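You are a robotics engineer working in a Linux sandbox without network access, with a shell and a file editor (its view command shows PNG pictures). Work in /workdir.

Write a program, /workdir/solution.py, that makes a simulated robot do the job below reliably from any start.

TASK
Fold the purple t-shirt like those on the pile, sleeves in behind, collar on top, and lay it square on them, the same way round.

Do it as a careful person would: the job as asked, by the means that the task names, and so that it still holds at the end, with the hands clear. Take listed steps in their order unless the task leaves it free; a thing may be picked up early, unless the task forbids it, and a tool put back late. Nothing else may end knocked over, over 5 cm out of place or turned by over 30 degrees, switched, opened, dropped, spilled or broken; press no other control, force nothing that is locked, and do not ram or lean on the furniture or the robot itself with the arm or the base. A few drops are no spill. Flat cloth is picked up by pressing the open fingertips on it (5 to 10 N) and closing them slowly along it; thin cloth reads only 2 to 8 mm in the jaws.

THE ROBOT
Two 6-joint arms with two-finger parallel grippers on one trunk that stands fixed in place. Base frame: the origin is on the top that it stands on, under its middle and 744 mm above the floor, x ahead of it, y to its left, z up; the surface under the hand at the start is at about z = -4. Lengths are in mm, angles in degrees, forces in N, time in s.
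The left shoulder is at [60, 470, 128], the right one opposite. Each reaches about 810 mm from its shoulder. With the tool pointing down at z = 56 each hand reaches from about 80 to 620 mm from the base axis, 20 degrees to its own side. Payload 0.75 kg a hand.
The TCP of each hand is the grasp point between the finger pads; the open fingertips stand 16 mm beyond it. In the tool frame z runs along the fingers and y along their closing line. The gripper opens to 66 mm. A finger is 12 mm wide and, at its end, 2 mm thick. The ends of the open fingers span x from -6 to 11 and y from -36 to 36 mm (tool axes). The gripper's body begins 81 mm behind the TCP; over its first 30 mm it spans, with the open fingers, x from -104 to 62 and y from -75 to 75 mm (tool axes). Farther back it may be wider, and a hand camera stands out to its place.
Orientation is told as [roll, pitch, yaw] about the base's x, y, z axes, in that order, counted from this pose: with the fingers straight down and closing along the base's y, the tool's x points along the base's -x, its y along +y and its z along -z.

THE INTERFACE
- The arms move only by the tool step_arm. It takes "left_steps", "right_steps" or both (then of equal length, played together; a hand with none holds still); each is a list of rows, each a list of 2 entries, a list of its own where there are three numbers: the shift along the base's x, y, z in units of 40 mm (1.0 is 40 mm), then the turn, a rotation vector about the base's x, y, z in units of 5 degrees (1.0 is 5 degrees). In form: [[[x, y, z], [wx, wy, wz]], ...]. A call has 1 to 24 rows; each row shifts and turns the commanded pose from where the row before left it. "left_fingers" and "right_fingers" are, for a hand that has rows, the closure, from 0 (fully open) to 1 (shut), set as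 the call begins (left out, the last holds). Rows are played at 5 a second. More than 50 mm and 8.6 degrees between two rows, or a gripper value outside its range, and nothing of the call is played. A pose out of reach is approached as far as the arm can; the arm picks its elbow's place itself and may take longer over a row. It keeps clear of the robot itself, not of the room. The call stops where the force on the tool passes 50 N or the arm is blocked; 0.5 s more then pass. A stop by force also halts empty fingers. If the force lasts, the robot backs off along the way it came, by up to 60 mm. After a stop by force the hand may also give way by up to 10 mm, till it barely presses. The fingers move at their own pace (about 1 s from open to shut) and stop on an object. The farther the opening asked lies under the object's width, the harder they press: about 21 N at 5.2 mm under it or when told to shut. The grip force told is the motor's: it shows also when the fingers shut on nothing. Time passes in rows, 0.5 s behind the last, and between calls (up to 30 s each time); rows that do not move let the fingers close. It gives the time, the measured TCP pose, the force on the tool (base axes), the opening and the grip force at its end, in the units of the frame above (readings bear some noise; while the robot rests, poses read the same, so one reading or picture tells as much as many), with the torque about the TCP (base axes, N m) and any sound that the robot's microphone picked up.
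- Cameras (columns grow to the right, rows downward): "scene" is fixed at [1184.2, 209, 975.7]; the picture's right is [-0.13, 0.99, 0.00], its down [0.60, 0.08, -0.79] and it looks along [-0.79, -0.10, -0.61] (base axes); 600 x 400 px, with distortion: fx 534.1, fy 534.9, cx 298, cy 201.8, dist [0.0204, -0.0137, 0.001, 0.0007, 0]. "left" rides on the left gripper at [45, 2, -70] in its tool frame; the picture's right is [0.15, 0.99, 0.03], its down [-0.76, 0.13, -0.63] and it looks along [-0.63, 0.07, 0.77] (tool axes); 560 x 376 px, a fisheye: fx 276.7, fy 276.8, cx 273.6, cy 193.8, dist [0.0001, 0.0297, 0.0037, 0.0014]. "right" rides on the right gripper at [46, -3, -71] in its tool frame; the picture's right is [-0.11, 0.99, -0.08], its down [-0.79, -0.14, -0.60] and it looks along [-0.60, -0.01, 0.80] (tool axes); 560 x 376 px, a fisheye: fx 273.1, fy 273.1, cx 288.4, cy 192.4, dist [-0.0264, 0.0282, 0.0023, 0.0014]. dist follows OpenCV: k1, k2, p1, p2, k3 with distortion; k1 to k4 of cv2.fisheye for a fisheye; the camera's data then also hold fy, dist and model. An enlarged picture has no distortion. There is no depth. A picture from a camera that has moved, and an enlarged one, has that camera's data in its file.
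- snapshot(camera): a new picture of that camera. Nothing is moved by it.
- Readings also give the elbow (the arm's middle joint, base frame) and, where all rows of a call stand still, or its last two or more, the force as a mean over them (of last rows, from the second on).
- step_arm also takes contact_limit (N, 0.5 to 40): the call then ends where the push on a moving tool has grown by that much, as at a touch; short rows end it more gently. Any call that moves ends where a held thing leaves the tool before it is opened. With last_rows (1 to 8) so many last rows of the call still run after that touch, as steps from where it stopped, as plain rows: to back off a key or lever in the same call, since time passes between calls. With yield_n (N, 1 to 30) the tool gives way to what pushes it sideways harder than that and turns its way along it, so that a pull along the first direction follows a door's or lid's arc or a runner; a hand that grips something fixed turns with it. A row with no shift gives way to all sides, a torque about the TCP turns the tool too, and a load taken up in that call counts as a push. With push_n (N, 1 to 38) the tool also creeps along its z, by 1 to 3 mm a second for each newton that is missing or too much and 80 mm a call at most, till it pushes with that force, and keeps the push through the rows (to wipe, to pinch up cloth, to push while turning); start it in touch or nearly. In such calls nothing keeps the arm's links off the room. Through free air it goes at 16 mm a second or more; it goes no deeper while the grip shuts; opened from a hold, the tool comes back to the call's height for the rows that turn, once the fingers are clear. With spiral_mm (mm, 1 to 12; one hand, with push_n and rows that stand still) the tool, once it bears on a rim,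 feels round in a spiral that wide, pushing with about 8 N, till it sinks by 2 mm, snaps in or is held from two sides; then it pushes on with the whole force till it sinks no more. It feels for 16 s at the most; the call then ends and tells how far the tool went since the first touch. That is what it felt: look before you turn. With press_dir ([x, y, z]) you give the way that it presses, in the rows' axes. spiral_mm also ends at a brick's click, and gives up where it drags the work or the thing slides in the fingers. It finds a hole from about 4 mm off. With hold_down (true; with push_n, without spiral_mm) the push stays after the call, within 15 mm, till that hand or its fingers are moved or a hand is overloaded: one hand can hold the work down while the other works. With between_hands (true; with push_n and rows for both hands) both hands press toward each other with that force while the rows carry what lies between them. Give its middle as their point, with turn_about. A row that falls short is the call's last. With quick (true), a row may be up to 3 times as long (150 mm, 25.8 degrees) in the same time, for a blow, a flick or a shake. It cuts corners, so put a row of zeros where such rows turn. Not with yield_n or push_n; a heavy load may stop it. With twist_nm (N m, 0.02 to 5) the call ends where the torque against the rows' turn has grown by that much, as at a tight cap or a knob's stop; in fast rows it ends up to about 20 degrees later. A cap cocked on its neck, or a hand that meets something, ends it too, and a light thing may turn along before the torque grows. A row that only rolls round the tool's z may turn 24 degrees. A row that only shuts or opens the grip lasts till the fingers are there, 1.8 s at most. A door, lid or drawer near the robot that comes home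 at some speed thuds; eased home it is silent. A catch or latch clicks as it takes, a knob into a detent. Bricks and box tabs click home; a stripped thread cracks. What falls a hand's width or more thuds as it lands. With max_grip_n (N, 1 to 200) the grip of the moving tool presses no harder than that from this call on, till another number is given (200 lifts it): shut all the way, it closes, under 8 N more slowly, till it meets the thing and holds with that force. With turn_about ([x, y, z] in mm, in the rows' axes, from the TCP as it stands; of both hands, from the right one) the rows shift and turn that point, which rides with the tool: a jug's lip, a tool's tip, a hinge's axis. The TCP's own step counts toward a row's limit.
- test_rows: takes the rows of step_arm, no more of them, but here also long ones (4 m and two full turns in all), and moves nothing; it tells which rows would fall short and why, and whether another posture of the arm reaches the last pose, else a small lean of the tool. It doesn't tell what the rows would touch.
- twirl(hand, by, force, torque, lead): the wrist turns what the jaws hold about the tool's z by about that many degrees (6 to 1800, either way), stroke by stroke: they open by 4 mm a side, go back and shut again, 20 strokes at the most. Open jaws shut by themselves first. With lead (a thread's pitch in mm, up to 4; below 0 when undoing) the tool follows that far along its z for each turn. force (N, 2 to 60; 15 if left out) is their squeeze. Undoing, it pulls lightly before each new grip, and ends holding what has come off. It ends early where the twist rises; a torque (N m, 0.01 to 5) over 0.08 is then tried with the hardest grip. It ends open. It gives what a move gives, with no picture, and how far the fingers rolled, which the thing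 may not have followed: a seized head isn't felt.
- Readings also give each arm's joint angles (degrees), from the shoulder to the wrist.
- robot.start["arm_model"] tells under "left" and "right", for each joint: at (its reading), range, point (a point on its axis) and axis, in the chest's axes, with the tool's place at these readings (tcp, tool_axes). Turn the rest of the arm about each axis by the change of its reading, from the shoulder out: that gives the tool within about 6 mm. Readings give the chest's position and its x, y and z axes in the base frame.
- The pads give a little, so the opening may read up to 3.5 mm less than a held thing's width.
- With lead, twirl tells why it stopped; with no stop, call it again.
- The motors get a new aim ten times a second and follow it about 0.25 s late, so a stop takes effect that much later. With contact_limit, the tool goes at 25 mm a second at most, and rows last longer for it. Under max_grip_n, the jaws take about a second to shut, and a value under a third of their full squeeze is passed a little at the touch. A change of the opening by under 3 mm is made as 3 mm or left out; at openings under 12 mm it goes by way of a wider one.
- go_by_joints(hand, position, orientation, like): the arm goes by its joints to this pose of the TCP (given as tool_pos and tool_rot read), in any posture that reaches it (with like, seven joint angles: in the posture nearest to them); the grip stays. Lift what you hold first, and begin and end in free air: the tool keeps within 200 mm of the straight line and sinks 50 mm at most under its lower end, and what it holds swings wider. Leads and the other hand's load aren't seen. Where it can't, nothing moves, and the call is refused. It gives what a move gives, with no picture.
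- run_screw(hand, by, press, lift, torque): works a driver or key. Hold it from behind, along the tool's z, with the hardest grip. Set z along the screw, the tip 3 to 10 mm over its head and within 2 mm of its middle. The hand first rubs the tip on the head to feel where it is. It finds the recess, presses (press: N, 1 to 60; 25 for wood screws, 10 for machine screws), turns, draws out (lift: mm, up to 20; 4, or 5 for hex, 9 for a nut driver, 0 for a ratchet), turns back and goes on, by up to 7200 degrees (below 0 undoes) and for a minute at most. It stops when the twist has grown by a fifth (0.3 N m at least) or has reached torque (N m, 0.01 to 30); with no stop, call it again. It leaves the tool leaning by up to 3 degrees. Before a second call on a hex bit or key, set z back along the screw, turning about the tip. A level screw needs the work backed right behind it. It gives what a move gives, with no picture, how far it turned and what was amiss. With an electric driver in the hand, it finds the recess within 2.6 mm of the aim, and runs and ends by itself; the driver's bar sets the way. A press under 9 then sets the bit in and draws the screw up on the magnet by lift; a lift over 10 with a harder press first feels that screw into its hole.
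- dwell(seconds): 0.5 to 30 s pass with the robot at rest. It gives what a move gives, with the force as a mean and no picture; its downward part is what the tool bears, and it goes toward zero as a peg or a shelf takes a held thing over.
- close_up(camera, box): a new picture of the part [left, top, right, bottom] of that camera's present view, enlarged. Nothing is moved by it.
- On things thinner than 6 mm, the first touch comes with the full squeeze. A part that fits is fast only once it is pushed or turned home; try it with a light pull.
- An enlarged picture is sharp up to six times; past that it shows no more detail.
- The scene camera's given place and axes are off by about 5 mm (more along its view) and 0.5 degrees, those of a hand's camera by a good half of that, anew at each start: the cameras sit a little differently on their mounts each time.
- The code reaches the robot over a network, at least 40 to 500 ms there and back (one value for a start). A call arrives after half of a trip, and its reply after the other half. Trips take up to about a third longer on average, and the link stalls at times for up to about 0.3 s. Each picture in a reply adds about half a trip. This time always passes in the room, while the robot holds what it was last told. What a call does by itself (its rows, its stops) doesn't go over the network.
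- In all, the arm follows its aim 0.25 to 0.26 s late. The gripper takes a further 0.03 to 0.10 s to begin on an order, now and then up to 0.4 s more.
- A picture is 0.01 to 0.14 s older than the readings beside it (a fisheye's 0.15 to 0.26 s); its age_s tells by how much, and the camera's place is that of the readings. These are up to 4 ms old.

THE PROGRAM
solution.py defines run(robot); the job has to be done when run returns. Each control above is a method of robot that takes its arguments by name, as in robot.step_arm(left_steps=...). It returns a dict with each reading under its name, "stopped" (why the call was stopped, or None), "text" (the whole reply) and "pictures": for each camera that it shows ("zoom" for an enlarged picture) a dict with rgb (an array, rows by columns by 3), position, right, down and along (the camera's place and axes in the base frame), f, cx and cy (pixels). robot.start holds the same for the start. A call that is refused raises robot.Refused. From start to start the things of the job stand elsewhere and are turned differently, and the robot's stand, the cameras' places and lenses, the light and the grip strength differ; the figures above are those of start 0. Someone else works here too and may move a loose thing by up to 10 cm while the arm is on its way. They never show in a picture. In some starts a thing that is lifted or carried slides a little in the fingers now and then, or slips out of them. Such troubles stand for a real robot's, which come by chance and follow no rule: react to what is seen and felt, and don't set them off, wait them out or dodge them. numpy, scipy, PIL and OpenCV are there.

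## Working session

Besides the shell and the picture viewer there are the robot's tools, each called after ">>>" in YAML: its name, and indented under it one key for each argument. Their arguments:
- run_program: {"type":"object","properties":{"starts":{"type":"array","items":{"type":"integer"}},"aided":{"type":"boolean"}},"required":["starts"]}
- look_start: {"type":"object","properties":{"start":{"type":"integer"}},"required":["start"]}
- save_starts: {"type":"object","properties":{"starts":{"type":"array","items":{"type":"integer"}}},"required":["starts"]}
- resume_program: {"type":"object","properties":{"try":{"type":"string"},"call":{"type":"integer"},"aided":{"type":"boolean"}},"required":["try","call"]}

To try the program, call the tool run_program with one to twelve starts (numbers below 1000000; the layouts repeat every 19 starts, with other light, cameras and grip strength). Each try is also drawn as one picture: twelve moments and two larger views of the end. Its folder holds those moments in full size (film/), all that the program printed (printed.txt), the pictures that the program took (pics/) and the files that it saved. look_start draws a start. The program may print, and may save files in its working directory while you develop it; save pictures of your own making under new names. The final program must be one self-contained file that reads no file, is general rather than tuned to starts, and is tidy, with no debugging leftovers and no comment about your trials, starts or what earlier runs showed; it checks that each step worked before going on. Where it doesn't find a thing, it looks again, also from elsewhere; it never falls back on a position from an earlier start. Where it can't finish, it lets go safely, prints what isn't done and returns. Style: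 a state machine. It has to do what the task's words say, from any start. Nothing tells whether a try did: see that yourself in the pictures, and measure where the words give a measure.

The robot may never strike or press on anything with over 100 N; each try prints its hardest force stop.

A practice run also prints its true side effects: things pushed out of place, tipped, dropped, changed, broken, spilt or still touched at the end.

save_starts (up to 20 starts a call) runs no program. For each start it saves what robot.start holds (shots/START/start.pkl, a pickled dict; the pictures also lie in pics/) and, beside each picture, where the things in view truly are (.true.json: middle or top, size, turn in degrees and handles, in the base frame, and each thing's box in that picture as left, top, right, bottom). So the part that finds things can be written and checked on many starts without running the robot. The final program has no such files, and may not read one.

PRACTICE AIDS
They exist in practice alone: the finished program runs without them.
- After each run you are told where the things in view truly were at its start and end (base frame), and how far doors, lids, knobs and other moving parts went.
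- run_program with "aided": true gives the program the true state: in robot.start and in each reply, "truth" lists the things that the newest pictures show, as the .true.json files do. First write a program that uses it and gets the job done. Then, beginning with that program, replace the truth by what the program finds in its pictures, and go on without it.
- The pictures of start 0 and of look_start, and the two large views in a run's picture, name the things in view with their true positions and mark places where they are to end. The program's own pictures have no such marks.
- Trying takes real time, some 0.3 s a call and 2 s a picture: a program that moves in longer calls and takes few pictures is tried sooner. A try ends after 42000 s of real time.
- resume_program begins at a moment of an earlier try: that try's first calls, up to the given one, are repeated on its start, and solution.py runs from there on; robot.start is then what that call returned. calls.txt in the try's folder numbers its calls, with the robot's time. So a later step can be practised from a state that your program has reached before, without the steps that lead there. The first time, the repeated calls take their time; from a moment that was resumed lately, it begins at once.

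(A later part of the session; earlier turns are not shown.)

```bash
cd /workdir && cat src/a_geometry.py src/b_arms.py src/c_camera.py
```

```text
import itertools

import cv2
import numpy as np
from scipy import ndimage
from scipy.optimize import minimize
from scipy.spatial import cKDTree
from scipy.spatial.transform import Rotation

HANDS = ("left", "right")
SIDE = {"left": 1.0, "right": -1.0}
UP = np.array([0.0, 0.0, 1.0])


class Setback(Exception):
    """A step did not work out; the state machine lets go and looks again."""


class GiveUp(Exception):
    """The job cannot be finished."""


# ---------------------------------------------------------------- geometry

def norm(v):
    return np.linalg.norm(v, axis=-1)


def unit(v):
    v = np.asarray(v, float)
    return v / np.maximum(norm(v), 1e-9)[..., None]


def heading(angle):
    a = np.radians(angle)
    return np.stack([np.cos(a), np.sin(a)], -1)


def bearing(v):
    v = np.asarray(v, float)
    return np.degrees(np.arctan2(v[..., 1], v[..., 0]))


def wrap(angle, period=360.0):
    return (angle + period / 2) % period - period / 2


def left_of(v):
    v = np.asarray(v, float)
    return np.stack([-v[..., 1], v[..., 0]], -1)


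def at_height(xy, z):
    xy = np.asarray(xy, float)[..., :2]
    return np.concatenate([xy, np.broadcast_to(z, xy.shape[:-1])[..., None]], -1)


def rotation(vector):
    return Rotation.from_rotvec(vector, degrees=True).as_matrix()


def turn_between(first, second):
    return Rotation.from_matrix(second @ np.swapaxes(first, -1, -2)).as_rotvec(degrees=True)


class Frame:
    """A place and a direction on the table. For a shirt, the first axis runs toward the collar."""

    def __init__(self, origin, angle):
        self.origin = np.array(origin[:2], float)
        self.angle = float(wrap(angle))
        self.along = heading(angle)
        self.across = left_of(self.along)

    def to_table(self, points):
        return self.origin + np.asarray(points, float) @ np.array([self.along, self.across])

    def to_local(self, points):
        return (np.asarray(points, float) - self.origin) @ np.array([self.along, self.across]).T


# -------------------------------------------------------------------- arms
# A pose is [x, y, z, yaw, lean x, lean y]: the point between the fingertips, the hand's turn
# about the vertical, and the way and the angle by which the fingers lean from straight down.

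UPPER_ARM, FOREARM, HAND, FINGERTIP = 306.0, 300.0, 200.0, np.array([2.5, 0.0, 16.0])
FULL_OPENING = 66.0
FINGERS_DOWN = np.diag([-1.0, 1.0, -1.0])
POLE_FOOT_RADIUS = 54.0
PLATE = np.array([[-155.0, 365.0, -20.0], [165.0, 575.0, 0.0]])
# Upright cylinders that the hands keep out of: x, |y|, radius, top. The pole, then an arm's foot.
POSTS = np.array([[0, 0, 68, 100], [0, 0, 38, 1000], [60, 470, 120, 100], [60, 470, 80, 160]], float)
# Balls that cover a hand: x, y, z in the tool frame, and radius.
HAND_BALLS = np.array([
    [2, 20, 4, 14], [2, -20, 4, 14], [2, 30, -40, 24], [2, -30, -40, 24], [0, 48, -102, 32],
    [0, -48, -102, 32], [45, 0, -80, 22], [-72, 0, -108, 38], [-10, 0, -150, 45],
    [0, 0, -200, 45]], float)
LEANS = np.vstack([[0.0, 0.0]] + [size * heading(np.arange(0, 360, 360 / count)) for size, count in
                                  ((8, 8), (16, 12), (24, 16), (32, 18), (40, 20), (48, 24),
                                   (56, 24), (64, 24), (74, 24), (86, 24))])


def tool_of(pose):
    """TCP and tool axes for one pose or many."""
    pose = np.asarray(pose, float)
    axes = (rotation(at_height(-left_of(pose[..., 4:6]), 0.0))
            @ rotation(pose[..., 3:4] * UP) @ FINGERS_DOWN)
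    return pose[..., :3] - axes @ FINGERTIP, axes


def clearance(points):
    """Distance from the pole, the arms' feet and their plates, less the margin that they need."""
    points = np.stack([points[..., 0], abs(points[..., 1]), points[..., 2]], -1)
    beside = norm(points[..., None, :2] - POSTS[:, :2]) - POSTS[:, 2]
    above = points[..., 2:] - POSTS[:, 3]
    posts = np.hypot(np.maximum(beside + 30, 0), np.maximum(above + 30, 0)).min(-1) - 30
    return np.minimum(posts, norm(points - np.clip(points, *PLATE)) - 29)


class Arm:
    """One arm's geometry, and the model of how its true pose differs from its readings."""

    # Spreads of six joint offsets, two sags, and the camera's turn and shift on its bracket.
    ERROR_SPREAD = np.array([0.7, 0.7, 1.0, 3.0, 2.0, 3.0, 0.4, 0.4] + [0.3] * 3 + [2.0] * 3)

    def __init__(self, name, start):
        self.name = name
        self.shoulder = np.add(start["arm_model"][name]["point"][1], start["chest position"])
        self.errors = np.zeros(len(self.ERROR_SPREAD))
        self.pose = np.zeros(6)
        self.take_over(start)

    def read_tool(self, reading):
        turned = Rotation.from_euler("xyz", reading[self.name + "_tool_rot"], degrees=True)
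        return np.array(reading[self.name + "_tool_pos"], float), turned.as_matrix() @ FINGERS_DOWN

    def true_pose(self, reading):
        tcp, axes = self.corrected(*self.read_tool(reading), 1.0)
        lean = unit(axes[:2, 2]) * np.degrees(np.arccos(np.clip(-axes[2, 2], -1, 1)))
        yaw = bearing((rotation(at_height(left_of(lean), 0.0)) @ axes)[:2, 1]) - 90
        outward = bearing(tcp - HAND * axes[:, 2] - self.shoulder)
        return np.r_[tcp + axes @ FINGERTIP, outward + wrap(yaw - outward), lean]

    def take_over(self, reading):
        """Go on from where the arm is read to be."""
        self.commanded = self.read_tool(reading)
        self.pose = self.true_pose(reading)

    def elbow_and_wrist(self, tcp, axes):
        wrist = tcp - HAND * axes[..., 2]
        span = wrist - self.shoulder
        length = norm(span)
        cosine = (length ** 2 + UPPER_ARM ** 2 - FOREARM ** 2) / (2 * length * UPPER_ARM)
        rise = np.arcsin(span[..., 2] / length) + np.arccos(np.clip(cosine, -1, 1))
        upper = at_height(unit(span[..., :2]) * np.cos(rise)[..., None], np.sin(rise))
        return self.shoulder + UPPER_ARM * upper, wrist

    def error_basis(self, tcp, axes, point):
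        """Turn (degrees) and shift (mm) at a point of the hand for a unit of each error."""
        elbow, wrist = self.elbow_and_wrist(tcp, axes)
        hinge = unit(np.cross(UP, wrist - self.shoulder))
        forearm = unit(wrist - elbow)
        load = (wrist + tcp) / 2
        joints = [(UP, self.shoulder), (hinge, self.shoulder), (hinge, elbow), (forearm, wrist),
                  (unit(np.cross(forearm, axes[:, 2])), wrist), (axes[:, 2], wrist),
                  (hinge * norm((load - self.shoulder)[:2]) / 500, self.shoulder),
                  (hinge * norm((load - elbow)[:2]) / 300, elbow)]
        turns = [axis for axis, _ in joints] + list(axes.T) + [np.zeros(3)] * 3
        shifts = [np.radians(np.cross(axis, point - pivot)) for axis, pivot in joints]
        return np.array(turns).T, np.array(shifts + [np.zeros(3)] * 3 + list(axes.T)).T

    def corrected(self, tcp, axes, sign):
        """From a reading to the true tool (sign 1), or from the true tool to a command (-1)."""
        turns, shifts = self.error_basis(tcp, axes, tcp)
        errors = sign * self.errors[:8]
        return tcp + shifts[:, :8] @ errors, rotation(turns[:, :8] @ errors) @ axes

    def balls(self, poses):
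        """Middles and radii of balls that cover the hand and the forearm."""
        tcp, axes = tool_of(poses)
        elbow, wrist = self.elbow_and_wrist(tcp, axes)
        hand = tcp[:, None] + np.einsum("nij,bj->nbi", axes, HAND_BALLS[:, :3])
        forearm = wrist[:, None] + np.linspace(0.17, 1, 6)[:, None] * (elbow - wrist)[:, None]
        return np.concatenate([hand, forearm], 1), np.r_[HAND_BALLS[:, 3], [38.0] * 6]

    def strain(self, poses):
        """How far poses pass the joints' limits or come too near the pole, the feet or the table."""
        tcp, axes = tool_of(poses)
        elbow, wrist = self.elbow_and_wrist(tcp, axes)
        span, forearm, fingers = wrist - self.shoulder, unit(wrist - elbow), axes[..., 2]
        bend = np.degrees(np.arccos(np.clip((forearm * fingers).sum(-1), -1, 1)))
        hinge = unit(np.cross(forearm, fingers))
        twist = np.degrees(np.arccos(np.clip((hinge * unit(np.cross(UP, span))).sum(-1), -1, 1)))
        roll = np.degrees(np.arctan2(-(hinge * axes[..., 0]).sum(-1), (hinge * axes[..., 1]).sum(-1)))
        rough = poses[:, 3] - bearing(span)
        roll = rough + wrap(roll - rough)
        middles, radii = self.balls(poses)
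        excess = [norm(span) - 588, 175 - norm(span), 35 - norm(span[:, :2]), bend - 120, 14 - bend,
                  twist - 95, abs(roll) - 166, (radii - clearance(middles))[:, :14].max(-1),
                  (radii + 12 - middles[..., 2])[:, 4:].max(-1)]
        return np.maximum(excess, 0).sum(0)


class Hands:
    """Plans and plays the motions of both arms, in true coordinates."""

    def __init__(self, robot):
        self.robot = robot
        self.reading = robot.start
        self.arms = {hand: Arm(hand, robot.start) for hand in HANDS}

    def pose(self, hand):
        return self.arms[hand].pose.copy()

    def tip(self, hand):
        return self.arms[hand].true_pose(self.reading)[:3]

    def force(self, hand):
        return np.array(self.reading[hand + "_wrist_force"], float)

    def gap(self, hand):
        return self.reading[hand + "_finger_gap"]

    def crowding(self, left_poses, right_poses):
        """By how much each left pose comes too near each right one."""
        left, radii = self.arms["left"].balls(left_poses)
        right, _ = self.arms["right"].balls(right_poses)
        apart = norm(left[:, None, :, None] - right[None, :, None]) - radii[:, None] - radii
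        return np.maximum(18 - apart.min((2, 3)), 0)

    def choose(self, options):
        """The cheapest poses that go together, from {hand: (poses, costs)}; and their cost."""
        short = {}
        for hand in HANDS:
            poses, costs = options.get(hand, (self.pose(hand)[None], np.zeros(1)))
            if hand in options:
                costs = costs + 30 * self.arms[hand].strain(poses)
            order = np.argsort(costs)[:36]
            short[hand] = poses[order], costs[order]
        for count in (1, 36):
            (left, left_cost), (right, right_cost) = ((p[:count], c[:count]) for p, c in short.values())
            crowding = self.crowding(left, right)
            if not crowding[0, 0]:
                break
        total = left_cost[:, None] + right_cost + 30 * crowding
        i, j = np.unravel_index(total.argmin(), total.shape)
        chosen = {"left": left[i], "right": right[j]}
        return {hand: chosen[hand] for hand in options}, total[i, j]

    def trouble(self, poses):
        """Zero if the arms can take these poses together."""
        both = [poses.get(hand, self.pose(hand))[None] for hand in HANDS]
        return self.crowding(*both)[0, 0] + sum(
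            self.arms[hand].strain(pose[None])[0] for hand, pose in poses.items())

    def route(self, stops, before=None):
        """Poses for stops given as {hand: [x, y, z, yaw]}, leaning as little as the reach allows."""
        last = dict(before or {hand: self.pose(hand) for hand in HANDS})
        route = []
        for stop in stops:
            options = {}
            for hand, place in stop.items():
                leans = np.vstack([LEANS, last[hand][4:]])
                poses = np.hstack([np.tile(place[:4], (len(leans), 1)), leans])
                options[hand] = poses, norm(leans) + 0.7 * norm(leans - last[hand][4:])
            route.append(self.choose(options)[0])
            last.update(route[-1])
        return route

    def move(self, route, pace=45.0, opening=None, rest=0, **options):
        """Go through poses at `pace` mm a row (one value, or one a leg), then stand for `rest` rows."""
        paces = np.broadcast_to(pace, len(route))
        quick = bool(paces.max() > 48)
        rows = {hand: [] for hand in route[0]}
        for poses, stride in zip(route, paces):
            self.add_rows(rows, poses, stride, 18.0 if quick else 7.5)
        for hand in rows:
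            rows[hand] += [[[0.0] * 3] * 2] * rest
            if opening is not None:
                options[hand + "_fingers"] = 1 - opening / FULL_OPENING
        if quick:
            options["quick"] = True
        for first in range(0, len(next(iter(rows.values()))), 24):
            steps = {hand + "_steps": rows[hand][first:first + 24] for hand in rows}
            self.reading = self.robot.step_arm(**steps, **options)
            if self.reading["stopped"]:
                break
        astray = False
        for hand in rows:
            arm = self.arms[hand]
            tcp, axes = arm.read_tool(self.reading)
            if (self.reading["stopped"] or norm(tcp - arm.commanded[0]) > 32
                    or norm(turn_between(axes, arm.commanded[1])) > 7):
                arm.take_over(self.reading)
                astray = True
        if astray:
            raise Setback(self.reading["stopped"] or "an arm fell short of its pose")

    def add_rows(self, rows, poses, stride, swing):
        count = 1
        for hand, pose in poses.items():
            tcp, _ = self.arms[hand].corrected(*tool_of(pose), -1.0)
            count = max(count, norm(tcp - self.arms[hand].commanded[0]) / stride,
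                        norm((pose - self.pose(hand))[3:]) / swing)
        for hand, pose in poses.items():
            arm = self.arms[hand]
            for between in np.linspace(arm.pose, pose, int(np.ceil(count)) + 1)[1:]:
                tcp, axes = arm.corrected(*tool_of(between), -1.0)
                rows[hand].append([((tcp - arm.commanded[0]) / 40).tolist(),
                                   (turn_between(arm.commanded[1], axes) / 5).tolist()])
                arm.commanded = tcp, axes
            arm.pose = np.array(pose, float)

    def go(self, stops, **options):
        self.move(self.route(stops), **options)

    def shift(self, shifts, **options):
        self.move([{hand: self.pose(hand) + np.r_[by, 0, 0, 0] for hand, by in shifts.items()}],
                  **options)

    def set_fingers(self, hands, opening):
        self.shift({hand: np.zeros(3) for hand in hands}, opening=opening)


# ----------------------------------------------------------------- cameras

def sample(image, pixels):
    """The image's values at these pixels; NaN outside it."""
    shape = pixels.shape[:-1]
    pixels = pixels.astype(np.float32).reshape(shape[0], -1, 2)
    values = cv2.remap(image, pixels, None, cv2.INTER_LINEAR, borderValue=(np.nan,) * 4)
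    return values.reshape(shape + image.shape[2:])


class View:
    """A picture, its camera, and its colours as fractions of the table's white."""

    def __init__(self, picture, arm, reading):
        self.picture, self.arm = picture, arm
        self.read_position = np.array(picture["position"], float)
        self.read_axes = np.array([picture[key] for key in ("right", "down", "along")], float).T
        self.basis = np.vstack(arm.error_basis(*arm.read_tool(reading), self.read_position))
        image = cv2.GaussianBlur(np.asarray(picture["rgb"], np.float32), (0, 0), 0.7)
        table = at_height(np.stack(np.mgrid[-100:380:12, -650:650:12], -1), 0.0)
        seen = sample(image, self.project(table)).reshape(-1, 3)
        seen = seen[np.isfinite(seen[:, 0])]
        grey = seen.min(1)
        self.colours = image / np.median(seen[grey >= 0.8 * np.percentile(grey, 92)], 0)

    def camera(self, nudge=0.0):
        change = self.basis @ self.arm.errors + nudge
        return self.read_position + change[3:], rotation(change[:3]) @ self.read_axes

    def project(self, points, nudge=0.0):
        position, axes = self.camera(nudge)
        local = (points - position) @ axes
        off_axis = np.maximum(norm(local[..., :2]), 1e-9)
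        angle = np.arctan2(off_axis, local[..., 2])
        lens = self.picture
        scale = angle * np.polyval([*lens["dist"][::-1], 1.0], angle ** 2) / off_axis
        return local[..., :2] * scale[..., None] * [lens["f"], lens["fy"]] + [lens["cx"], lens["cy"]]


def own_edges():
    """Points and outward normals along the rims of the robot's foot plates and of its pole."""
    edges = [np.r_[POLE_FOOT_RADIUS * way, way] for way in heading(np.arange(0, 360, 8))]
    (back, inner, _), (front, outer, _) = PLATE
    for side in SIDE.values():
        edges += [(x, side * y, 0, side * way) for x in np.arange(back + 10, front - 5, 10)
                  for y, way in ((inner, -1), (outer, 1))]
        edges += [(front, side * y, 1, 0) for y in np.arange(inner + 10, outer - 5, 8)]
    edges = np.array(edges, float)
    return at_height(edges[:, :2], 0.0), at_height(edges[:, 2:], 0.0)


def match_edges(view, brightness, reach):
    """Rim points that show within `reach` pixels, their normals in the picture and their offsets."""
    points, normals = own_edges()
    pixels = view.project(points)
    across = left_of(unit(view.project(points + np.cross(normals, UP)) - pixels))
    across *= np.sign(((view.project(points + normals) - pixels) * across).sum(1))[:, None]
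    offsets = np.arange(-reach - 2, reach + 2.1, 0.5)
    profile = sample(brightness, pixels[:, None] + offsets[:, None] * across[:, None])
    rise = (profile[:, 8:] - profile[:, :-8] + profile[:, 6:-2] - profile[:, 2:-6]) / 2
    rise = np.nan_to_num(np.where(profile[:, 8:] > 0.5, rise, 0))
    offsets = offsets[4:-4]
    best = (rise * (1 - 0.3 * (offsets / reach) ** 2)).argmax(1)
    facing = (unit((view.camera()[0] - points)[:, :2]) * normals[:, :2]).sum(1) > 0.1
    found = ((rise.max(1) > 0.2) & (abs(offsets[best]) < reach)
             & (facing | (norm(points) > 2 * POLE_FOOT_RADIUS)))
    return points[found], across[found], offsets[best][found]


def calibrate(arm, views):
    """Fit the arm's errors so that the robot's own plates and pole show where they are."""
    images = [view.colours.min(2) for view in views]
    fingers = ndimage.binary_dilation(np.max(images, 0) < 0.55, iterations=3)
    images = [np.where(fingers, np.float32("nan"), image) for image in images]
    for reach in (26, 22, 18, 14, 10, 8, 6, 4, 3, 3):
        slopes, misses = [], []
        for view, image in zip(views, images):
            points, across, offsets = match_edges(view, image, reach)
            pixels = view.project(points)
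            moves = [((view.project(points, nudge) - pixels) * across).sum(1) for nudge in 0.1 * np.eye(6)]
            slopes.append(np.transpose(moves) / 0.1 @ view.basis)
            misses.append(offsets)
        slopes, misses = np.vstack(slopes), np.concatenate(misses)
        step = np.zeros_like(arm.errors)
        for _ in range(4):
            weights = 0.25 / (1 + (4 * (misses - slopes @ step) / reach) ** 2) * (3 / reach) ** 2
            step = np.linalg.solve((slopes.T * weights) @ slopes + np.diag(Arm.ERROR_SPREAD ** -2),
                                   slopes.T @ (weights * misses) - arm.errors / Arm.ERROR_SPREAD ** 2)
        arm.errors = arm.errors + step
    return int((abs(misses - slopes @ step) < 1).sum())
```

```bash
cd /workdir && cat src/d_map.py src/d_shirt.py
```

```text
# ---------------------------------------------------- the table from above

CELL = 2.0
GRID = np.stack(np.mgrid[-160:680:CELL, -600:600:CELL], -1)
TABLE_Z, PILE_HEIGHT = -4.0, 41.0


def cells(points):
    return ((np.asarray(points, float) - GRID[0, 0]) / CELL)[..., ::-1]


def value_at(image, points):
    return ndimage.map_coordinates(image, np.moveaxis(cells(points)[..., ::-1], -1, 0),
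                                   order=1, mode="nearest")


def disc(radius):
    return cv2.getStructuringElement(cv2.MORPH_ELLIPSE, (2 * int(radius / CELL) + 1,) * 2)


def morph(mask, operation, radius):
    return cv2.morphologyEx(mask.astype(np.uint8), operation, disc(radius)) > 0


def largest(mask):
    labels, count = ndimage.label(mask)
    return labels == 1 + np.bincount(labels.ravel())[1:].argmax() if count else mask


def area(mask):
    return mask.sum() * CELL ** 2


def depth_inside(mask):
    """Distance from the mask's rim: positive inside, negative outside."""
    inside, outside = (cv2.distanceTransform(m.astype(np.uint8), cv2.DIST_L2, 5) for m in (mask, ~mask))
    return np.where(mask, inside - 0.5, 0.5 - outside) * CELL


def outline(mask):
    """The mask's rim as evenly spaced points, anticlockwise."""
    contours, _ = cv2.findContours(mask.astype(np.uint8), cv2.RETR_EXTERNAL, cv2.CHAIN_APPROX_NONE)
    rim = max(contours, key=len)[:, 0, ::-1] * CELL + GRID[0, 0]
    return resample(ndimage.gaussian_filter1d(rim, 1.5, axis=0, mode="wrap"), 4.0)


def resample(polygon, spacing):
    closed = np.vstack([polygon, polygon[:1]])
    way = np.r_[0, np.cumsum(norm(np.diff(closed, axis=0)))]
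    return np.stack([np.interp(np.arange(0, way[-1], spacing), way, c) for c in closed.T], -1)


def is_purple(colours):
    red, green, blue = np.moveaxis(colours, -1, 0)
    return ((red + blue) / 2 - green > 0.02 + 0.13 * green) & (np.minimum(red, blue) > 1.06 * green)


def is_coloured(colours):
    return colours.max(-1) > 1.3 * colours.min(-1) + 0.04


def purple_patches(colours):
    purple = morph(morph(is_purple(colours), cv2.MORPH_OPEN, 4), cv2.MORPH_CLOSE, 4)
    return ndimage.binary_fill_holes(purple)


class Overhead:
    """Pictures laid together on a level plane; where the first one is hidden, the next fills in."""

    def __init__(self, views, height):
        points = at_height(GRID, height)
        self.colours = np.zeros(points.shape, np.float32)
        self.seen = np.zeros(points.shape[:2], bool)
        self.bare = np.zeros(points.shape[:2], bool)
        for view in reversed(views):
            colours = np.nan_to_num(sample(view.colours, view.project(points)))
            plain = ~is_coloured(colours) & ~is_purple(colours)
            dark = morph(plain & (colours.max(-1) < 0.5), cv2.MORPH_OPEN, 8)
            free = ~morph(dark, cv2.MORPH_DILATE, 10)
            self.colours[free | ~self.seen] = colours[free | ~self.seen]
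            self.seen |= free
            self.bare |= free & ~morph(purple_patches(colours), cv2.MORPH_DILATE, 10)

    def shirt(self):
        return ndimage.binary_fill_holes(largest(purple_patches(self.colours) & ~self.bare))

    def print_area(self, shirt):
        return area(morph(shirt & ~is_purple(self.colours) & (self.colours.max(-1) > 0.6), cv2.MORPH_OPEN, 4))

    def emblem(self, shirt):
        """The yellow middle of the print on the shirt's front, or None if it does not show."""
        red, green, blue = np.moveaxis(self.colours, -1, 0)
        yellow = (green > 1.2 * blue + 0.03) & (green > 0.72 * red) & (red > 0.45)
        yellow = largest(yellow & morph(shirt, cv2.MORPH_CLOSE, 40))
        return GRID[yellow].mean(0) if area(yellow) > 60 else None

    def pile(self, edge):
        """The uppermost garment that is not purple."""
        on_table = (edge.to_local(GRID)[..., 0] < 5) & (GRID[..., 0] > -90) & self.seen
        garments = largest(morph(is_coloured(self.colours) & ~is_purple(self.colours) & on_table,
                                 cv2.MORPH_OPEN, 8))
        if not garments.any():
            return garments
        tints = self.colours - self.colours.mean(-1, keepdims=True)
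        tint = np.median(tints[garments], 0)
        alike = (tints @ tint > 0.45 * tint @ tint) & (unit(tints) @ unit(tint) > 0.8)
        return ndimage.binary_fill_holes(largest(morph(alike & on_table, cv2.MORPH_OPEN, 6)))

    def front_edge(self):
        """A frame on the table's far edge, pointing off the table."""
        grey = np.where(self.seen, self.colours.min(-1), np.nan).astype(np.float32)
        ahead = np.arange(320.0, 640.0, CELL)
        local = np.stack(np.meshgrid(ahead, np.arange(-400.0, 400.0, 10.0), indexing="ij"), -1)
        best, edge = 0.06, Frame([ahead[-1], 0], 0)
        for angle in np.arange(-15, 15.1, 0.5):
            profile = sample(grey, cells(Frame([0, 0], angle).to_table(local)))
            drop = np.nan_to_num(profile[:-4] - profile[4:]).clip(0, 0.3).mean(1)
            if drop.max() > best:
                best, edge = drop.max(), Frame(heading(angle) * ahead[drop.argmax() + 2], angle)
        return edge


# --------------------------------------------------------------- the shirt
# Places on the shirt are [from the hem toward the collar, to the left of its middle line].

HALF_PATTERN = np.array([[0, 150], [243, 152], [245, 195], [328, 239], [392, 135], [427, 50]], float)
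PATTERN = resample(np.vstack([HALF_PATTERN * [1, -1], [415, 0], HALF_PATTERN[::-1]]), 4.0)
LANDMARKS = np.array([[305.0, 0.0], HALF_PATTERN[1], HALF_PATTERN[1] * [1, -1]])  # print, armpits
FLAT_AREA = cv2.contourArea(PATTERN.astype(np.float32))


def outward_normals(rim):
    return -left_of(unit(np.roll(rim, -2, 0) - np.roll(rim, 2, 0)))


def turning(rim):
    """By how many degrees a rim turns left about each of its points."""
    return wrap(bearing(np.roll(rim, -5, 0) - rim) - bearing(rim - np.roll(rim, 5, 0)))


class Shirt:
    """The T-shirt's pattern, laid and bent so that it explains as much of an outline as it can."""

    KNOTS = np.stack(np.mgrid[0:421:140, -210:211:140], -1).reshape(-1, 2)

    def __init__(self, mask, emblem, edge, angles=range(0, 360, 15), pattern=PATTERN):
        self.mask, self.emblem, self.pattern = mask, emblem, pattern
        rim = outline(mask)
        on_table = edge.to_local(rim)[:, 0] < 5
        self.rim, self.normals = rim[on_table], outward_normals(rim)[on_table]
        self.notches = rim[on_table & (turning(rim) < -40)]
        fits = [self.bend_pattern(frame) for frame in self.likely_frames(angles)]
        self.score, self.frame, self.bends = max(fits, key=lambda fit: fit[0])

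    def likely_frames(self, angles):
        """For each direction, where the unbent pattern fits best."""
        step = 4.0
        plane = np.stack(np.mgrid[-300:740:step, -520:520:step], -1)
        distance, nearest = cKDTree(self.pattern).query(plane)
        normals = outward_normals(self.pattern)[nearest]
        outside = np.where(((plane - self.pattern[nearest]) * normals).sum(-1) > 0, distance, 0)
        closeness, overhang = np.exp(-(distance / 16) ** 2), np.clip(outside - 12, 0, 60) / 25
        middles = np.stack(np.mgrid[100:331:10, -110:111:10], -1).reshape(-1, 1, 2)
        middle = GRID[self.mask].mean(0)
        for angle in angles:
            frame = Frame(middle, angle)
            index = ((frame.to_local(self.rim[::3]) + middles - plane[0, 0]) / step).round().astype(int)
            i, j = np.moveaxis(index.clip(0, len(plane) - 1), -1, 0)
            alike = (normals[i, j] * frame.to_local(middle + self.normals[::3])).sum(-1).clip(0) ** 6
            score = 12 * (closeness[i, j] * alike - overhang[i, j]).sum(1)
            score += self.landmark_score(frame.to_table(LANDMARKS - middles))
            yield Frame(frame.to_table(-middles[score.argmax(), 0]), angle)

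    def landmark_score(self, landmarks):
        score = 0.0
        if len(self.notches):
            misses = cKDTree(self.notches).query(landmarks[..., 1:, :])[0]
            score += 140 * np.exp(-(misses / 22) ** 2).sum(-1)
        if self.emblem is not None:
            score -= 3 * norm(landmarks[..., 0, :] - self.emblem).clip(0, 150)
        return score

    def basis(self, places):
        places = np.asarray(places, float)
        bumps = 9 * np.exp(-(norm(places[..., None, :] - self.KNOTS) / 140) ** 2)
        return np.concatenate([bumps, 0.05 * (places - [220, 0]), 25 + 0 * places[..., :1]], -1)

    def bend_pattern(self, frame):
        basis = self.basis(self.pattern)
        bends = np.zeros((basis.shape[1], 2))
        for reach in (24, 20, 16, 14, 12, 10, 8, 8):
            laid = frame.to_table(self.pattern) + basis @ bends
            tree = cKDTree(np.hstack([laid, 2 * reach * outward_normals(laid)]))
            distance, nearest = tree.query(np.hstack([self.rim, 2 * reach * self.normals]))
            weights = np.exp(-0.5 * (distance / reach) ** 2)
            slopes = (basis[nearest][..., None] * self.normals[:, None]).reshape(len(nearest), -1)
            misses = ((self.rim - frame.to_table(self.pattern[nearest])) * self.normals).sum(1)
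            bends = np.linalg.solve((slopes.T * weights) @ slopes + 60 * np.eye(slopes.shape[1]),
                                    slopes.T @ (weights * misses)).reshape(-1, 2)
        polygon = laid.astype(np.float32)
        outside = np.array([-cv2.pointPolygonTest(polygon, tuple(point), True) for point in self.rim])
        score = 4 * (weights.sum() - np.clip(outside - 8, 0, 60).sum() / 25) - 4 * (bends ** 2).sum()
        score += self.landmark_score(frame.to_table(LANDMARKS) + self.basis(LANDMARKS) @ bends)
        return score, frame, bends

    def place(self, places):
        """Where places of the pattern lie on the table."""
        return self.frame.to_table(places) + self.basis(places) @ self.bends

    def shows(self, place, radius):
        """The share of the pattern's rim about this place that lies on the outline."""
        laid = self.place(self.pattern[norm(self.pattern - place) < radius])
        return (cKDTree(self.rim).query(laid)[0] < 9).mean()


class Oblong:
    """The rectangle that a folded garment's outline keeps to; its frame is at its middle."""

    def __init__(self, mask, toward=None):
        self.rim = outline(mask)
        normals = outward_normals(self.rim)
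        angle = np.degrees(np.angle(np.exp(4j * np.radians(bearing(normals))).sum())) / 4
        if toward is None:
            toward = bearing(np.linalg.eigh(np.cov(GRID[mask].T))[1][:, 1])
        frame = Frame(GRID[mask].mean(0), toward + wrap(angle - toward, 90))
        local, facing = frame.to_local(self.rim), frame.to_local(frame.origin + normals)
        low, high = (np.array([np.median(local[way * facing[:, axis] > 0.7, axis]) for axis in (0, 1)])
                     for way in (-1, 1))
        self.frame = Frame(frame.to_table((low + high) / 2), frame.angle)
        self.size = high - low

    def beyond(self, points):
        """How far points lie outside it."""
        return (abs(self.frame.to_local(points)) - self.size / 2).max(-1)


def collar_strength(overhead, oblong):
    """How clearly a collar's dark arc shows at the end toward which the oblong points."""
    shade = np.log(overhead.colours.sum(-1) + 0.05)
    turns = np.radians(np.arange(-55, 56, 5))
    best = 0.0
    for radius, aside in itertools.product((45, 55, 70), (-10, -5, 0, 5, 10)):
        arc = np.stack([radius * (1 - np.cos(turns)), radius * np.sin(turns) + aside], -1)
        depths = np.stack([oblong.size[0] / 2 - np.arange(32, 96, 2), np.zeros(32)], -1)
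        profile = value_at(shade, oblong.frame.to_table(depths[:, None] + arc)).mean(1)
        best = max(best, (np.minimum(profile[:-10], profile[10:]) - profile[5:-5]).max())
    return best
```

```bash
cd /workdir && cat src/e_cloth.py
```

```text
# ---------------------------------------------------------- handling cloth

PINCH_OPENING, PINCH_FORCE = 43.0, 9.0
HOVER, TAUT = 110.0, 3.5


class Worker(Hands):
    """Looking, pinching, stretching and letting go."""

    def __init__(self, robot):
        super().__init__(robot)
        self.touch = {hand: TABLE_Z for hand in HANDS}
        self.twist = {}

    def view(self, hand):
        picture = self.robot.snapshot(camera=hand)["pictures"][hand]
        return View(picture, self.arms[hand], self.reading)

    def outward(self, hand, x, y, z, turn, lean):
        """A pose given for the left hand, mirrored for the right; turn counts from the arm's line."""
        place = np.array([x, SIDE[hand] * y])
        way = unit(place - self.arms[hand].shoulder[:2])
        return np.r_[place, z, bearing(way) + SIDE[hand] * turn, lean * way]

    def go_outward(self, *pose, **options):
        self.move([{hand: self.outward(hand, *pose) for hand in HANDS}], pace=90, **options)

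    def stand_by(self, **options):
        self.go_outward(280, 240, 300, -40, 0, **options)

    def calibrate(self):
        views = {hand: [] for hand in HANDS}
        for pose in ((300, 240, 300, -26, 0), (200, 190, 170, -32, 0), (250, 140, 150, -70, 10),
                     (330, 230, 300, -108, 0), (300, 190, 480, -155, 38), (185, 265, 590, -156, 58)):
            self.go_outward(*pose, opening=FULL_OPENING)
            for hand in HANDS:
                views[hand].append(self.view(hand))
        for hand in HANDS:
            calibrate(self.arms[hand], views[hand])
        return [views[hand][index] for index in (-1, -2) for hand in HANDS]

    def survey(self, spots):
        """A picture from each hand, taken as steeply above its spot as the arms allow."""
        for farthest in (430, 390, 350, 310, 260):
            poses = {}
            for hand, spot in spots.items():
                shoulder = self.arms[hand].shoulder[:2]
                x, y = shoulder + unit(spot - shoulder) * np.clip(norm(spot - shoulder) + 10, 260, farthest)
                poses[hand] = self.outward(hand, x, SIDE[hand] * y, 515, -160, 57)
            if not self.trouble(poses):
                break
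        self.move([{hand: self.outward(hand, 280, 250, 300, -80, 0) for hand in HANDS}, poses],
                  pace=90, opening=FULL_OPENING, rest=1)
        return {hand: self.view(hand) for hand in HANDS}

    def pinch_options(self, hand, spot, closing, turn=0.0, slack=0.02):
        """Poses that pinch at a spot along about this bearing and leave the wrist room for `turn`."""
        outward = bearing(spot - self.arms[hand].shoulder[:2])
        yaw = outward - turn / 2 + wrap(closing - 90 - outward + turn / 2, 180)
        flip, off, lean = np.array(list(itertools.product(
            (-180, 0, 180), range(-80, 81, 10), range(-56, 57, 4))), float).T
        yaws = yaw + flip + off
        poses = np.column_stack([np.tile(np.r_[spot, TABLE_Z], (len(yaws), 1)), yaws,
                                 heading(yaws) * lean[:, None]])
        costs = abs(lean) + slack * off ** 2 + 0.1 * abs(flip)
        costs += 3 * np.maximum(abs(yaws + turn - outward) - 140, 0)
        return poses, costs + 30 * self.arms[hand].strain(poses + np.r_[0, 0, 60, 0, 0, 0])

    def press(self, hands, force):
        for _ in range(7):
            lacking = {hand: np.clip((force - self.force(hand)[2]) / 2, -4, 4) for hand in hands}
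            if max(lacking.values()) < 1 and min(lacking.values()) > -3:
                return
            self.shift({hand: -UP * (lack + 0.5) for hand, lack in lacking.items()})

    def pinch(self, poses, opening=PINCH_OPENING, height=0.0):
        def at(rise):
            return {hand: np.r_[pose[:2], self.touch[hand] + height + rise, pose[3:]]
                    for hand, pose in poses.items()}

        self.move(self.route([at(HOVER)]), pace=80, opening=opening)
        self.move([at(22), at(0)], pace=[45, 8])
        self.press(poses, PINCH_FORCE)
        self.set_fingers(poses, 0.0)
        self.check_hold(poses)

    def check_hold(self, hands):
        for hand in hands:
            if self.gap(hand) < 1.0:
                raise Setback(f"the {hand} hand holds no cloth")

    def tension(self):
        """The pull between the hands, from the force across each arm, where friction is least."""
        way = unit((self.tip("left") - self.tip("right"))[:2])
        pull = share = 0.0
        for hand in HANDS:
            across = left_of(unit((self.tip(hand) - self.arms[hand].shoulder)[:2]))
            pull -= SIDE[hand] * (self.force(hand)[:2] @ across) * (way @ across)
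            share += (way @ across) ** 2
        return pull / share

    def pair(self, middle, height, angle, width):
        """A stop for two hands that hold the cloth; the angle is that from the right to the left."""
        return {hand: np.r_[middle + SIDE[hand] * heading(angle) * width / 2, height,
                            angle + self.twist[hand]] for hand in HANDS}

    def lift_pair(self, middle, height, angle):
        """Raise what both hands hold and turn it to this angle; gives the hands' distance."""
        left, right = (self.pose(hand)[:2] for hand in HANDS)
        width, first = norm(left - right), angle + wrap(bearing(left - right) - angle)
        self.twist = {hand: self.pose(hand)[3] - first for hand in HANDS}
        start = (left + right) / 2
        self.go([self.pair(start + (middle - start) * min(1, 1.5 * part), 100 + (height - 100) * part,
                           first + (angle - first) * part, width - 10) for part in np.linspace(0, 1, 5)],
                pace=[25, 45, 45, 45, 45])
        self.check_hold(HANDS)
        return width - 10

    def stretch(self, middle, height, angle, width, widest):
        """Part the hands till the cloth between them is taut; gives their distance then."""
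        slack = 2.5
        while width < widest:
            width += 14
            self.go([self.pair(middle, height, angle, width)])
            if self.tension() > slack + TAUT:
                break
            slack = min(slack + 0.5, self.tension())
        self.check_hold(HANDS)
        return norm(self.tip("left") - self.tip("right"))

    def let_go(self, hands, opening=PINCH_OPENING):
        self.set_fingers(hands, opening)
        back = {hand: self.pose(hand)[:4] + np.r_[-45 * tool_of(self.pose(hand))[1][:, 2], 0] for hand in hands}
        self.go([back, {hand: place + [0, 0, 70, 0] for hand, place in back.items()}], pace=[20, 45])
```

```bash
cd /workdir && cat src/f_job.py; cat dev/dbg.py dev/x1.py dev/e7.py
```

```text
# ----------------------------------------------------------------- the job

def nearest_on(mask, point):
    points = GRID[mask]
    if not len(points):
        raise Setback("no place to pinch the shirt")
    return points[norm(points - point).argmin()]


class Job:
    """The states of the job. Each one acts or looks, and names the state that follows."""

    def __init__(self, robot):
        self.hands = Worker(robot)

    # ---- seeing

    def prepare(self):
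        views = self.hands.calibrate()
        overhead = Overhead(views, TABLE_Z)
        self.edge = overhead.front_edge()
        self.mask = overhead.shirt()
        self.pile = Oblong(Overhead(views, TABLE_Z + PILE_HEIGHT - 7).pile(self.edge))
        self.pile_hand, self.free_hand = HANDS if self.pile.frame.origin[1] > 0 else HANDS[::-1]
        return "inspect"

    def look(self):
        views = self.hands.survey({self.free_hand: GRID[self.mask].mean(0),
                                   self.pile_hand: self.pile.frame.origin})
        self.views = [views[self.free_hand], views[self.pile_hand]]
        self.overhead = Overhead(self.views, TABLE_Z + 4)
        self.mask = self.overhead.shirt()
        self.face_up = self.overhead.print_area(self.mask) > 250
        self.find_pile(self.views[::-1])
        self.hands.stand_by()

    def find_pile(self, views):
        overhead = Overhead(views, TABLE_Z + PILE_HEIGHT - 7)
        mask = overhead.pile(self.edge)
        pile = Oblong(mask)
        self.pile = max(pile, Oblong(mask, pile.frame.angle + 180),
                        key=lambda oblong: collar_strength(overhead, oblong))
        self.size = self.pile.size + [13, 7]

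    def pinchable(self, inset):
        return ((depth_inside(self.mask) > inset) & (self.edge.to_local(GRID)[..., 0] < -22)
                & (clearance(at_height(GRID, 10.0)) > 25) & (self.pile.beyond(GRID) > 35))

    # ---- planning

    def site(self, length, depth):
        """Where to lay the held edge of a cloth; the frame points to where the rest of it lies."""
        plan = np.stack(np.meshgrid(np.linspace(0, depth, 9), np.linspace(-0.5, 0.5, 11) * length), -1)
        best = np.inf, None
        for x, y, angle in itertools.product(range(75, 200, 10), range(-180, 181, 10), range(-15, 16, 5)):
            frame = Frame([x, y], angle)
            points = frame.to_table(plan)
            cost = (10 * max(0, 42 - self.pile.beyond(points).min())
                    + 10 * max(0, 78 - norm(points).min())
                    + 5 * max(0, 15 - clearance(at_height(points[[0, -1], 0], 10.0)).min())
                    + np.clip(self.edge.to_local(points[:, -1])[:, 0] + 10, 0, None).mean()
                    + 0.3 * abs(y) + 0.3 * abs(x - 115) + 1.5 * abs(angle))
            if cost < best[0]:
                best = cost, frame
        return best[1]

    def pair_poses(self, spots, site, closings=None, slack=0.02):
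        line = bearing(spots["left"] - spots["right"])
        turn = wrap(site.angle + 90 - line)
        poses, cost = self.hands.choose({hand: self.hands.pinch_options(
            hand, spots[hand], closings[hand] if closings else line + 90, turn, slack) for hand in HANDS})
        return poses, cost + 0.2 * abs(turn) + 4 * max(0, abs(turn) - 120)

    def lay_out(self, poses, site, drop, widest, anchor=None):
        """Pinch, lift and stretch the shirt, and draw it onto the table toward the robot."""
        hands, angle = self.hands, site.angle + 90
        hands.pinch(poses)
        station = np.array([320, site.origin[1] / 2])
        width = hands.lift_pair(station, drop + 45, angle)
        width = hands.stretch(station, drop + 45, angle, width, widest)
        aside = 0 if anchor is None else SIDE[anchor] * (195 - width / 2)
        far = min(self.edge.origin[0] + 110, 585) - site.origin[0] - 200 * abs(site.along[1])
        path = [(far, drop + 10), (max(far - 0.9 * drop - 20, 40), 50), (0, TABLE_Z + 2)]
        hands.go([hands.pair(site.to_table([ahead, aside]) * [1, 1 - 0.5 * z / drop], z, angle, width)
                  for ahead, z in path], pace=[45, 35, 22])
        hands.let_go(HANDS)

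    # ---- opening the shirt out

    def inspect(self):
        self.look()
        if area(self.mask) < 0.5 * FLAT_AREA:
            return "spread"
        self.shirt = shirt = Shirt(self.mask, self.overhead.emblem(self.mask), self.edge)
        if shirt.score < 550:
            return "spread"
        self.far = np.sign(shirt.frame.across[0])
        length = norm(shirt.place([410, 89 * self.far]) - shirt.place([0, 89 * self.far]))
        if (self.face_up and shirt.score > 1000 and length > 385
                and shirt.frame.along[1] * SIDE[self.free_hand] > 0.8):
            return "fold_first_side"
        return "lay_sideways"

    def spread(self):
        rim, middle = outline(self.mask), GRID[self.mask].mean(0)
        apart = norm(rim[:, None] - rim)
        ends = sorted(rim[list(np.unravel_index(apart.argmax(), apart.shape))], key=lambda end: -end[1])
        pinchable = self.pinchable(9)
        spots = {hand: nearest_on(pinchable, end + 18 * unit(middle - end)) for hand, end in zip(HANDS, ends)}
        site = self.site(400, 440)
        poses, _ = self.pair_poses(spots, site, {hand: bearing(middle - spots[hand]) + 90 for hand in HANDS})
        self.lay_out(poses, site, 440, 480)
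        return "inspect"

    def lay_sideways(self):
        shirt, site, pinchable = self.shirt, self.site(430, 380), self.pinchable(12)
        plans = []
        for side, (hem_hand, top_hand) in itertools.product((1, -1), (HANDS, HANDS[::-1])):
            places = np.array([[14, 136 * side], [345, 195 * side]])
            wanted = shirt.place(places)
            found = np.array([nearest_on(pinchable, point) for point in wanted])
            poses, cost = self.pair_poses({hem_hand: found[0], top_hand: found[1]}, site)
            turned_over = side == SIDE[hem_hand]
            cost += (2 * norm(found - wanted).sum() + 150 * (1 - shirt.shows(places[0], 70))
                     + 60 * (turned_over == self.face_up) + 400 * (top_hand != self.free_hand))
            plans.append((cost, poses, hem_hand))
        _, poses, hem_hand = min(plans, key=lambda plan: plan[0])
        self.lay_out(poses, site, 385, 420, hem_hand)
        return "inspect"

    # ---- folding

    def fold_first_side(self):
        site, pinchable = self.site(430, 340), self.pinchable(13)
        line = self.far * self.size[1] / 2
        hem, top = (nearest_on(pinchable, point) for point in self.shirt.place([[12, line], [396, line]]))
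        poses, _ = self.pair_poses({self.pile_hand: hem, self.free_hand: top}, site, slack=0.1)
        self.lay_out(poses, site, 335, 415, self.pile_hand)
        return "check_first_side"

    def check_first_side(self):
        self.look()
        half = self.size[1] / 2
        pattern = PATTERN * [1, self.far]
        pattern = resample(np.maximum(pattern, [0, -half]) * [1, self.far], 4.0)
        angles = 90 * SIDE[self.free_hand] + np.arange(-30, 31, 10)
        self.shirt = Shirt(self.mask, None, self.edge, angles, pattern)
        return "fold_second_side" if self.shirt.score > 1000 and not self.face_up else "inspect"

    def swing(self, targets, rise, height, opening):
        """Carry pinched places over in an arc, and put them down."""
        hands = self.hands
        starts = {hand: hands.pose(hand) for hand in targets}
        stops = []
        for angle in np.radians(np.linspace(30, 180, 7)):
            part, stop = (1 - np.cos(angle)) / 2, {}
            for hand, start in starts.items():
                way = targets[hand] - start[:2]
                stop[hand] = np.r_[start[:2] + part * way,
                                   TABLE_Z + height + rise * np.sin(angle) * norm(way) / 2, start[3]]
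            stops.append(stop)
        hands.go(stops, pace=28)
        hands.check_hold(targets)
        hands.let_go(targets, opening)

    def fold_second_side(self):
        shirt, half, pinchable = self.shirt, self.size[1] / 2, self.pinchable(12)
        folded = shirt.place([[along, -self.far * half] for along in range(20, 400, 20)])
        line = Frame(folded.mean(0), bearing(folded[10:].mean(0) - folded[:9].mean(0)))
        spots, targets = {}, {}
        for hand, place in ((self.pile_hand, [16, 138]), (self.free_hand, [318, 215])):
            spots[hand] = nearest_on(pinchable, shirt.place(np.multiply(place, [1, self.far])))
            along, across = line.to_local(spots[hand])
            targets[hand] = line.to_table([along, self.far * 4 * half - across])
        poses, _ = self.hands.choose({hand: self.hands.pinch_options(hand, spots[hand], line.angle + 90, slack=0.1)
                                      for hand in HANDS})
        self.hands.pinch(poses, VARIANT["opening"])
        self.swing(targets, 0.8, 10, VARIANT["opening"])
        return "check_strip"

    def check_strip(self):
        self.look()
        self.strip = Oblong(self.mask, self.shirt.frame.angle)
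        return "halve"

    def halve(self):
        frame, (length, width) = self.strip.frame, self.strip.size
        top = frame.to_local(self.strip.rim)[:, 0].max()
        crease = top - self.size[0] + 8
        asides = {self.free_hand: 0}
        if VARIANT["two"]:
            asides = {self.free_hand: self.far * (width / 2 - 24), self.pile_hand: -self.far * (width / 2 - 24)}
        along = 15 - length / 2
        poses, _ = self.hands.choose({hand: self.hands.pinch_options(
            hand, frame.to_table([along, aside]), frame.angle + VARIANT["closing"], slack=0.1) for hand, aside in asides.items()})
        self.hands.pinch(poses, 38)
        self.swing({hand: frame.to_table([2 * crease - along, aside]) for hand, aside in asides.items()},
                   0.75, 22, 34)
        return "check_packet"

    def check_packet(self):
        self.look()
        self.packet = Oblong(self.mask, self.shirt.frame.angle)
        return "stack"

    def stack(self):
        hands, hand, pile = self.hands, self.pile_hand, self.pile.frame
        frame, (length, _) = self.packet.frame, self.packet.size
        inset = VARIANT["inset"]
        turn = wrap(pile.angle + 180 - frame.angle)
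        poses, _ = hands.choose({hand: hands.pinch_options(
            hand, frame.to_table([inset - length / 2, 0]), frame.angle, turn, 0.3)})
        hands.pinch(poses, 2 * inset + 10, 4)
        start = hands.pose(hand)
        yaw, top = start[3] + turn, TABLE_Z + PILE_HEIGHT
        drop = self.size[0] - inset
        end = inset - self.pile.size[0] / 2
        hands.go([{hand: np.r_[start[:2] + 25 * frame.along, 90, start[3]]},
                  {hand: np.r_[start[:2] + 90 * frame.along, top + drop + 40, start[3]]}], pace=25)
        hands.go([{hand: np.r_[pile.to_table([end + drop + 15, 0]), top + drop + 40, yaw]}], pace=35, rest=3)
        self.peek()
        hands.go([{hand: np.r_[pile.to_table([end + ahead, 0]), top + z, yaw]}
                  for ahead, z in ((drop, drop), (0.45 * drop, 0.65 * drop), (25, 55), (0, 8))], pace=20)
        hands.check_hold([hand])
        hands.let_go([hand])
        return "check_stack"

    def check_stack(self):
        views = self.hands.survey({hand: self.pile.frame.origin for hand in HANDS})
        self.views = [views[self.pile_hand], views[self.free_hand]]
        self.overhead = Overhead(self.views, TABLE_Z + PILE_HEIGHT + 10)
        self.mask = self.overhead.shirt()
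        return "done"


# ---- development aids
import os, time, pickle, builtins, inspect
np.set_printoptions(suppress=True,precision=1,linewidth=200)
_LOG=open('log.txt','w') if '/runs/' in os.getcwd() else None
def log(*a): builtins.print(*a,file=_LOG,flush=True)
def start_no(): return int(os.getcwd().split('start')[-1].split('_')[0])
class Spy:
    def __init__(s,robot): s._r=robot; s.start=robot.start; s.Refused=robot.Refused; s.n=0; s.t0=time.time(); s.last=robot.start; s.truth=robot.start.get('truth'); s.k=0; s.tag=''
    def shirt(s):
        for t in s.truth or []:
            if 'purple' in t['name']: return t
    def __getattr__(s,name):
        f=getattr(s._r,name)
        def g(**kw):
            r=f(**kw); s.n+=1
            if r.get('truth'): s.truth=r['truth']
            who='<'.join(x.function for x in inspect.stack(0)[1:6] if x.function not in('move','go','shift','<module>','run','main'))
            if 'time' in r and name not in('snapshot','close_up','test_rows'):
                s.last=r
                extra=[l for l in r['text'].split('\n') if not l.startswith(('time','left_','right_','chest')) and 'joints allow' not in l]
                log('#%d %s w%.0f t%.1f %s'%(s.n,who,time.time()-s.t0,r['time'],' '.join('%s %s F%s g%s/%.0f'%(h[0].upper(),np.round(r[h+'_tool_pos']).astype(int).tolist(),list(r[h+'_wrist_force']),r[h+'_finger_gap'],r[h+'_grasp_force']) for h in HANDS if h+'_steps' in kw)),('EXTRA '+str(extra)) if extra else '')
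            elif name in('snapshot','close_up'):
                pic=dict(next(iter(r['pictures'].values()))); pic.pop('rgb'); pic.update(cam=kw['camera'],zoom=name=='close_up',n=s.n,who=who,tag=s.tag,truth=r.get('truth'),read={k:v for k,v in s.last.items() if k not in('pictures','text','truth')})
                pic['file']=max((x for x in os.listdir('pics') if x.endswith('.png')),key=lambda x:int(x.split('_')[0]))
                with open('shots.pkl','ab') as o: pickle.dump(pic,o)
            else: log('#%d %s %s'%(s.n,name,r['text'][:300]))
            return r
        return g
def tomap(p): return np.stack([(600-np.asarray(p)[...,1])/2,(680-np.asarray(p)[...,0])/2],-1)-1
def save_map(J,R,tag):
    t=R.shirt(); im=(J.overhead.colours[::-1,::-1,::-1]*250).clip(0,255).astype(np.uint8).copy()
    if t:
        for i,p in enumerate(t['own_corners']+[t['neck']]): cv2.circle(im,tuple(tomap(p).astype(int).tolist()),2,[(0,0,255),(0,160,255),(255,0,0),(255,200,0),(0,200,0)][i],-1)
    cv2.putText(im,tag+(' %.2f top %d'%(t['lies_open'],t['top_z']) if t else ''),(110,95),0,.5,(0,0,255),1)
    log('LOOK',tag,area(J.mask),t and {k:t[k] for k in ('own_corners','neck','top_z','lies_open')})
    cv2.imwrite('map%02d.png'%R.k,im[60:390,60:540])
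def spy_on(cls,name,fmt):
    f=getattr(cls,name)
    def g(*a,**k):
        r=f(*a,**k); log('  ',name,fmt(a,r)); return r
    setattr(cls,name,g)
spy_on(Worker,'tension',lambda a,r:'%.1f at %.0f'%(r,norm(a[0].tip('left')-a[0].tip('right'))))
spy_on(Worker,'pinch',lambda a,r:a[1])
spy_on(Job,'site',lambda a,r:(r.origin,r.angle))
spy_on(Shirt,'__init__',lambda a,r:(round(a[0].score),a[0].frame.angle))
_move=Hands.move
def _m(self,route,**k):
    tr=[round(float(self.trouble(p))) for p in route]
    if max(tr)>0: log('   TROUBLE',tr,route[int(np.argmax(tr))])
    return _move(self,route,**k)
Hands.move=_m
def run(robot):
    R=Spy(robot); J=Job(R); state='prepare'; last=['start']; count={}
    VARIANT.update(variant(start_no())); log(VARIANT)
    pickle.dump({k:v for k,v in robot.start.items()},open('start.pkl','wb'))
    J.peek=lambda: [R.snapshot(camera=c) for c in ('scene',)]
    sv=J.hands.survey
    def survey(*a,**k):
        R.k+=1; R.tag='%02d%s'%(R.k,last[0]); v=sv(*a,**k); R.tag=''; return v
    J.hands.survey=survey
    while state!='done':
        count[state]=count.get(state,0)+1
        if count[state]>LIMIT.get(state,99) or time.time()-R.t0>WALL: log('LIMIT',state); break
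        log('STATE',state); k=R.k
        try: nxt=getattr(J,state)()
        except Setback as e:
            log('SETBACK',e); nxt='inspect'; last[0]='setback'
            H=J.hands
            try:
                hold=[h for h in HANDS if 1<H.gap(h)<30]
                if hold: H.go([{h:np.r_[220,H.pose(h)[1],30,H.pose(h)[3]] for h in hold}])
                H.let_go(HANDS)
            except Setback as e: log('SETBACK2',e); H.set_fingers(HANDS,43)
        else:
            if R.k>k: save_map(J,R,last[0])
            if not state.startswith(('check','inspect','prepare')): last[0]=state
        if state=='prepare':
            pickle.dump({h:J.hands.arms[h].errors for h in HANDS},open('errors.pkl','wb'))
            if robot.start['time']>1: nxt=resume(J)
        state=nxt
VARIANT={}
STARTS=[0,4,6,18,9,2,20,8,12,14,13,7]
LIMIT={'spread':2,'lay_sideways':3,'fold_first_side':2}; WALL=2300
def variant(n):
    i=STARTS.index(n)
    return dict(opening=[32,43][i%2],two=i%3==0,closing=90 if i%3==0 else 0,inset=[18,26][i//2%2])
```

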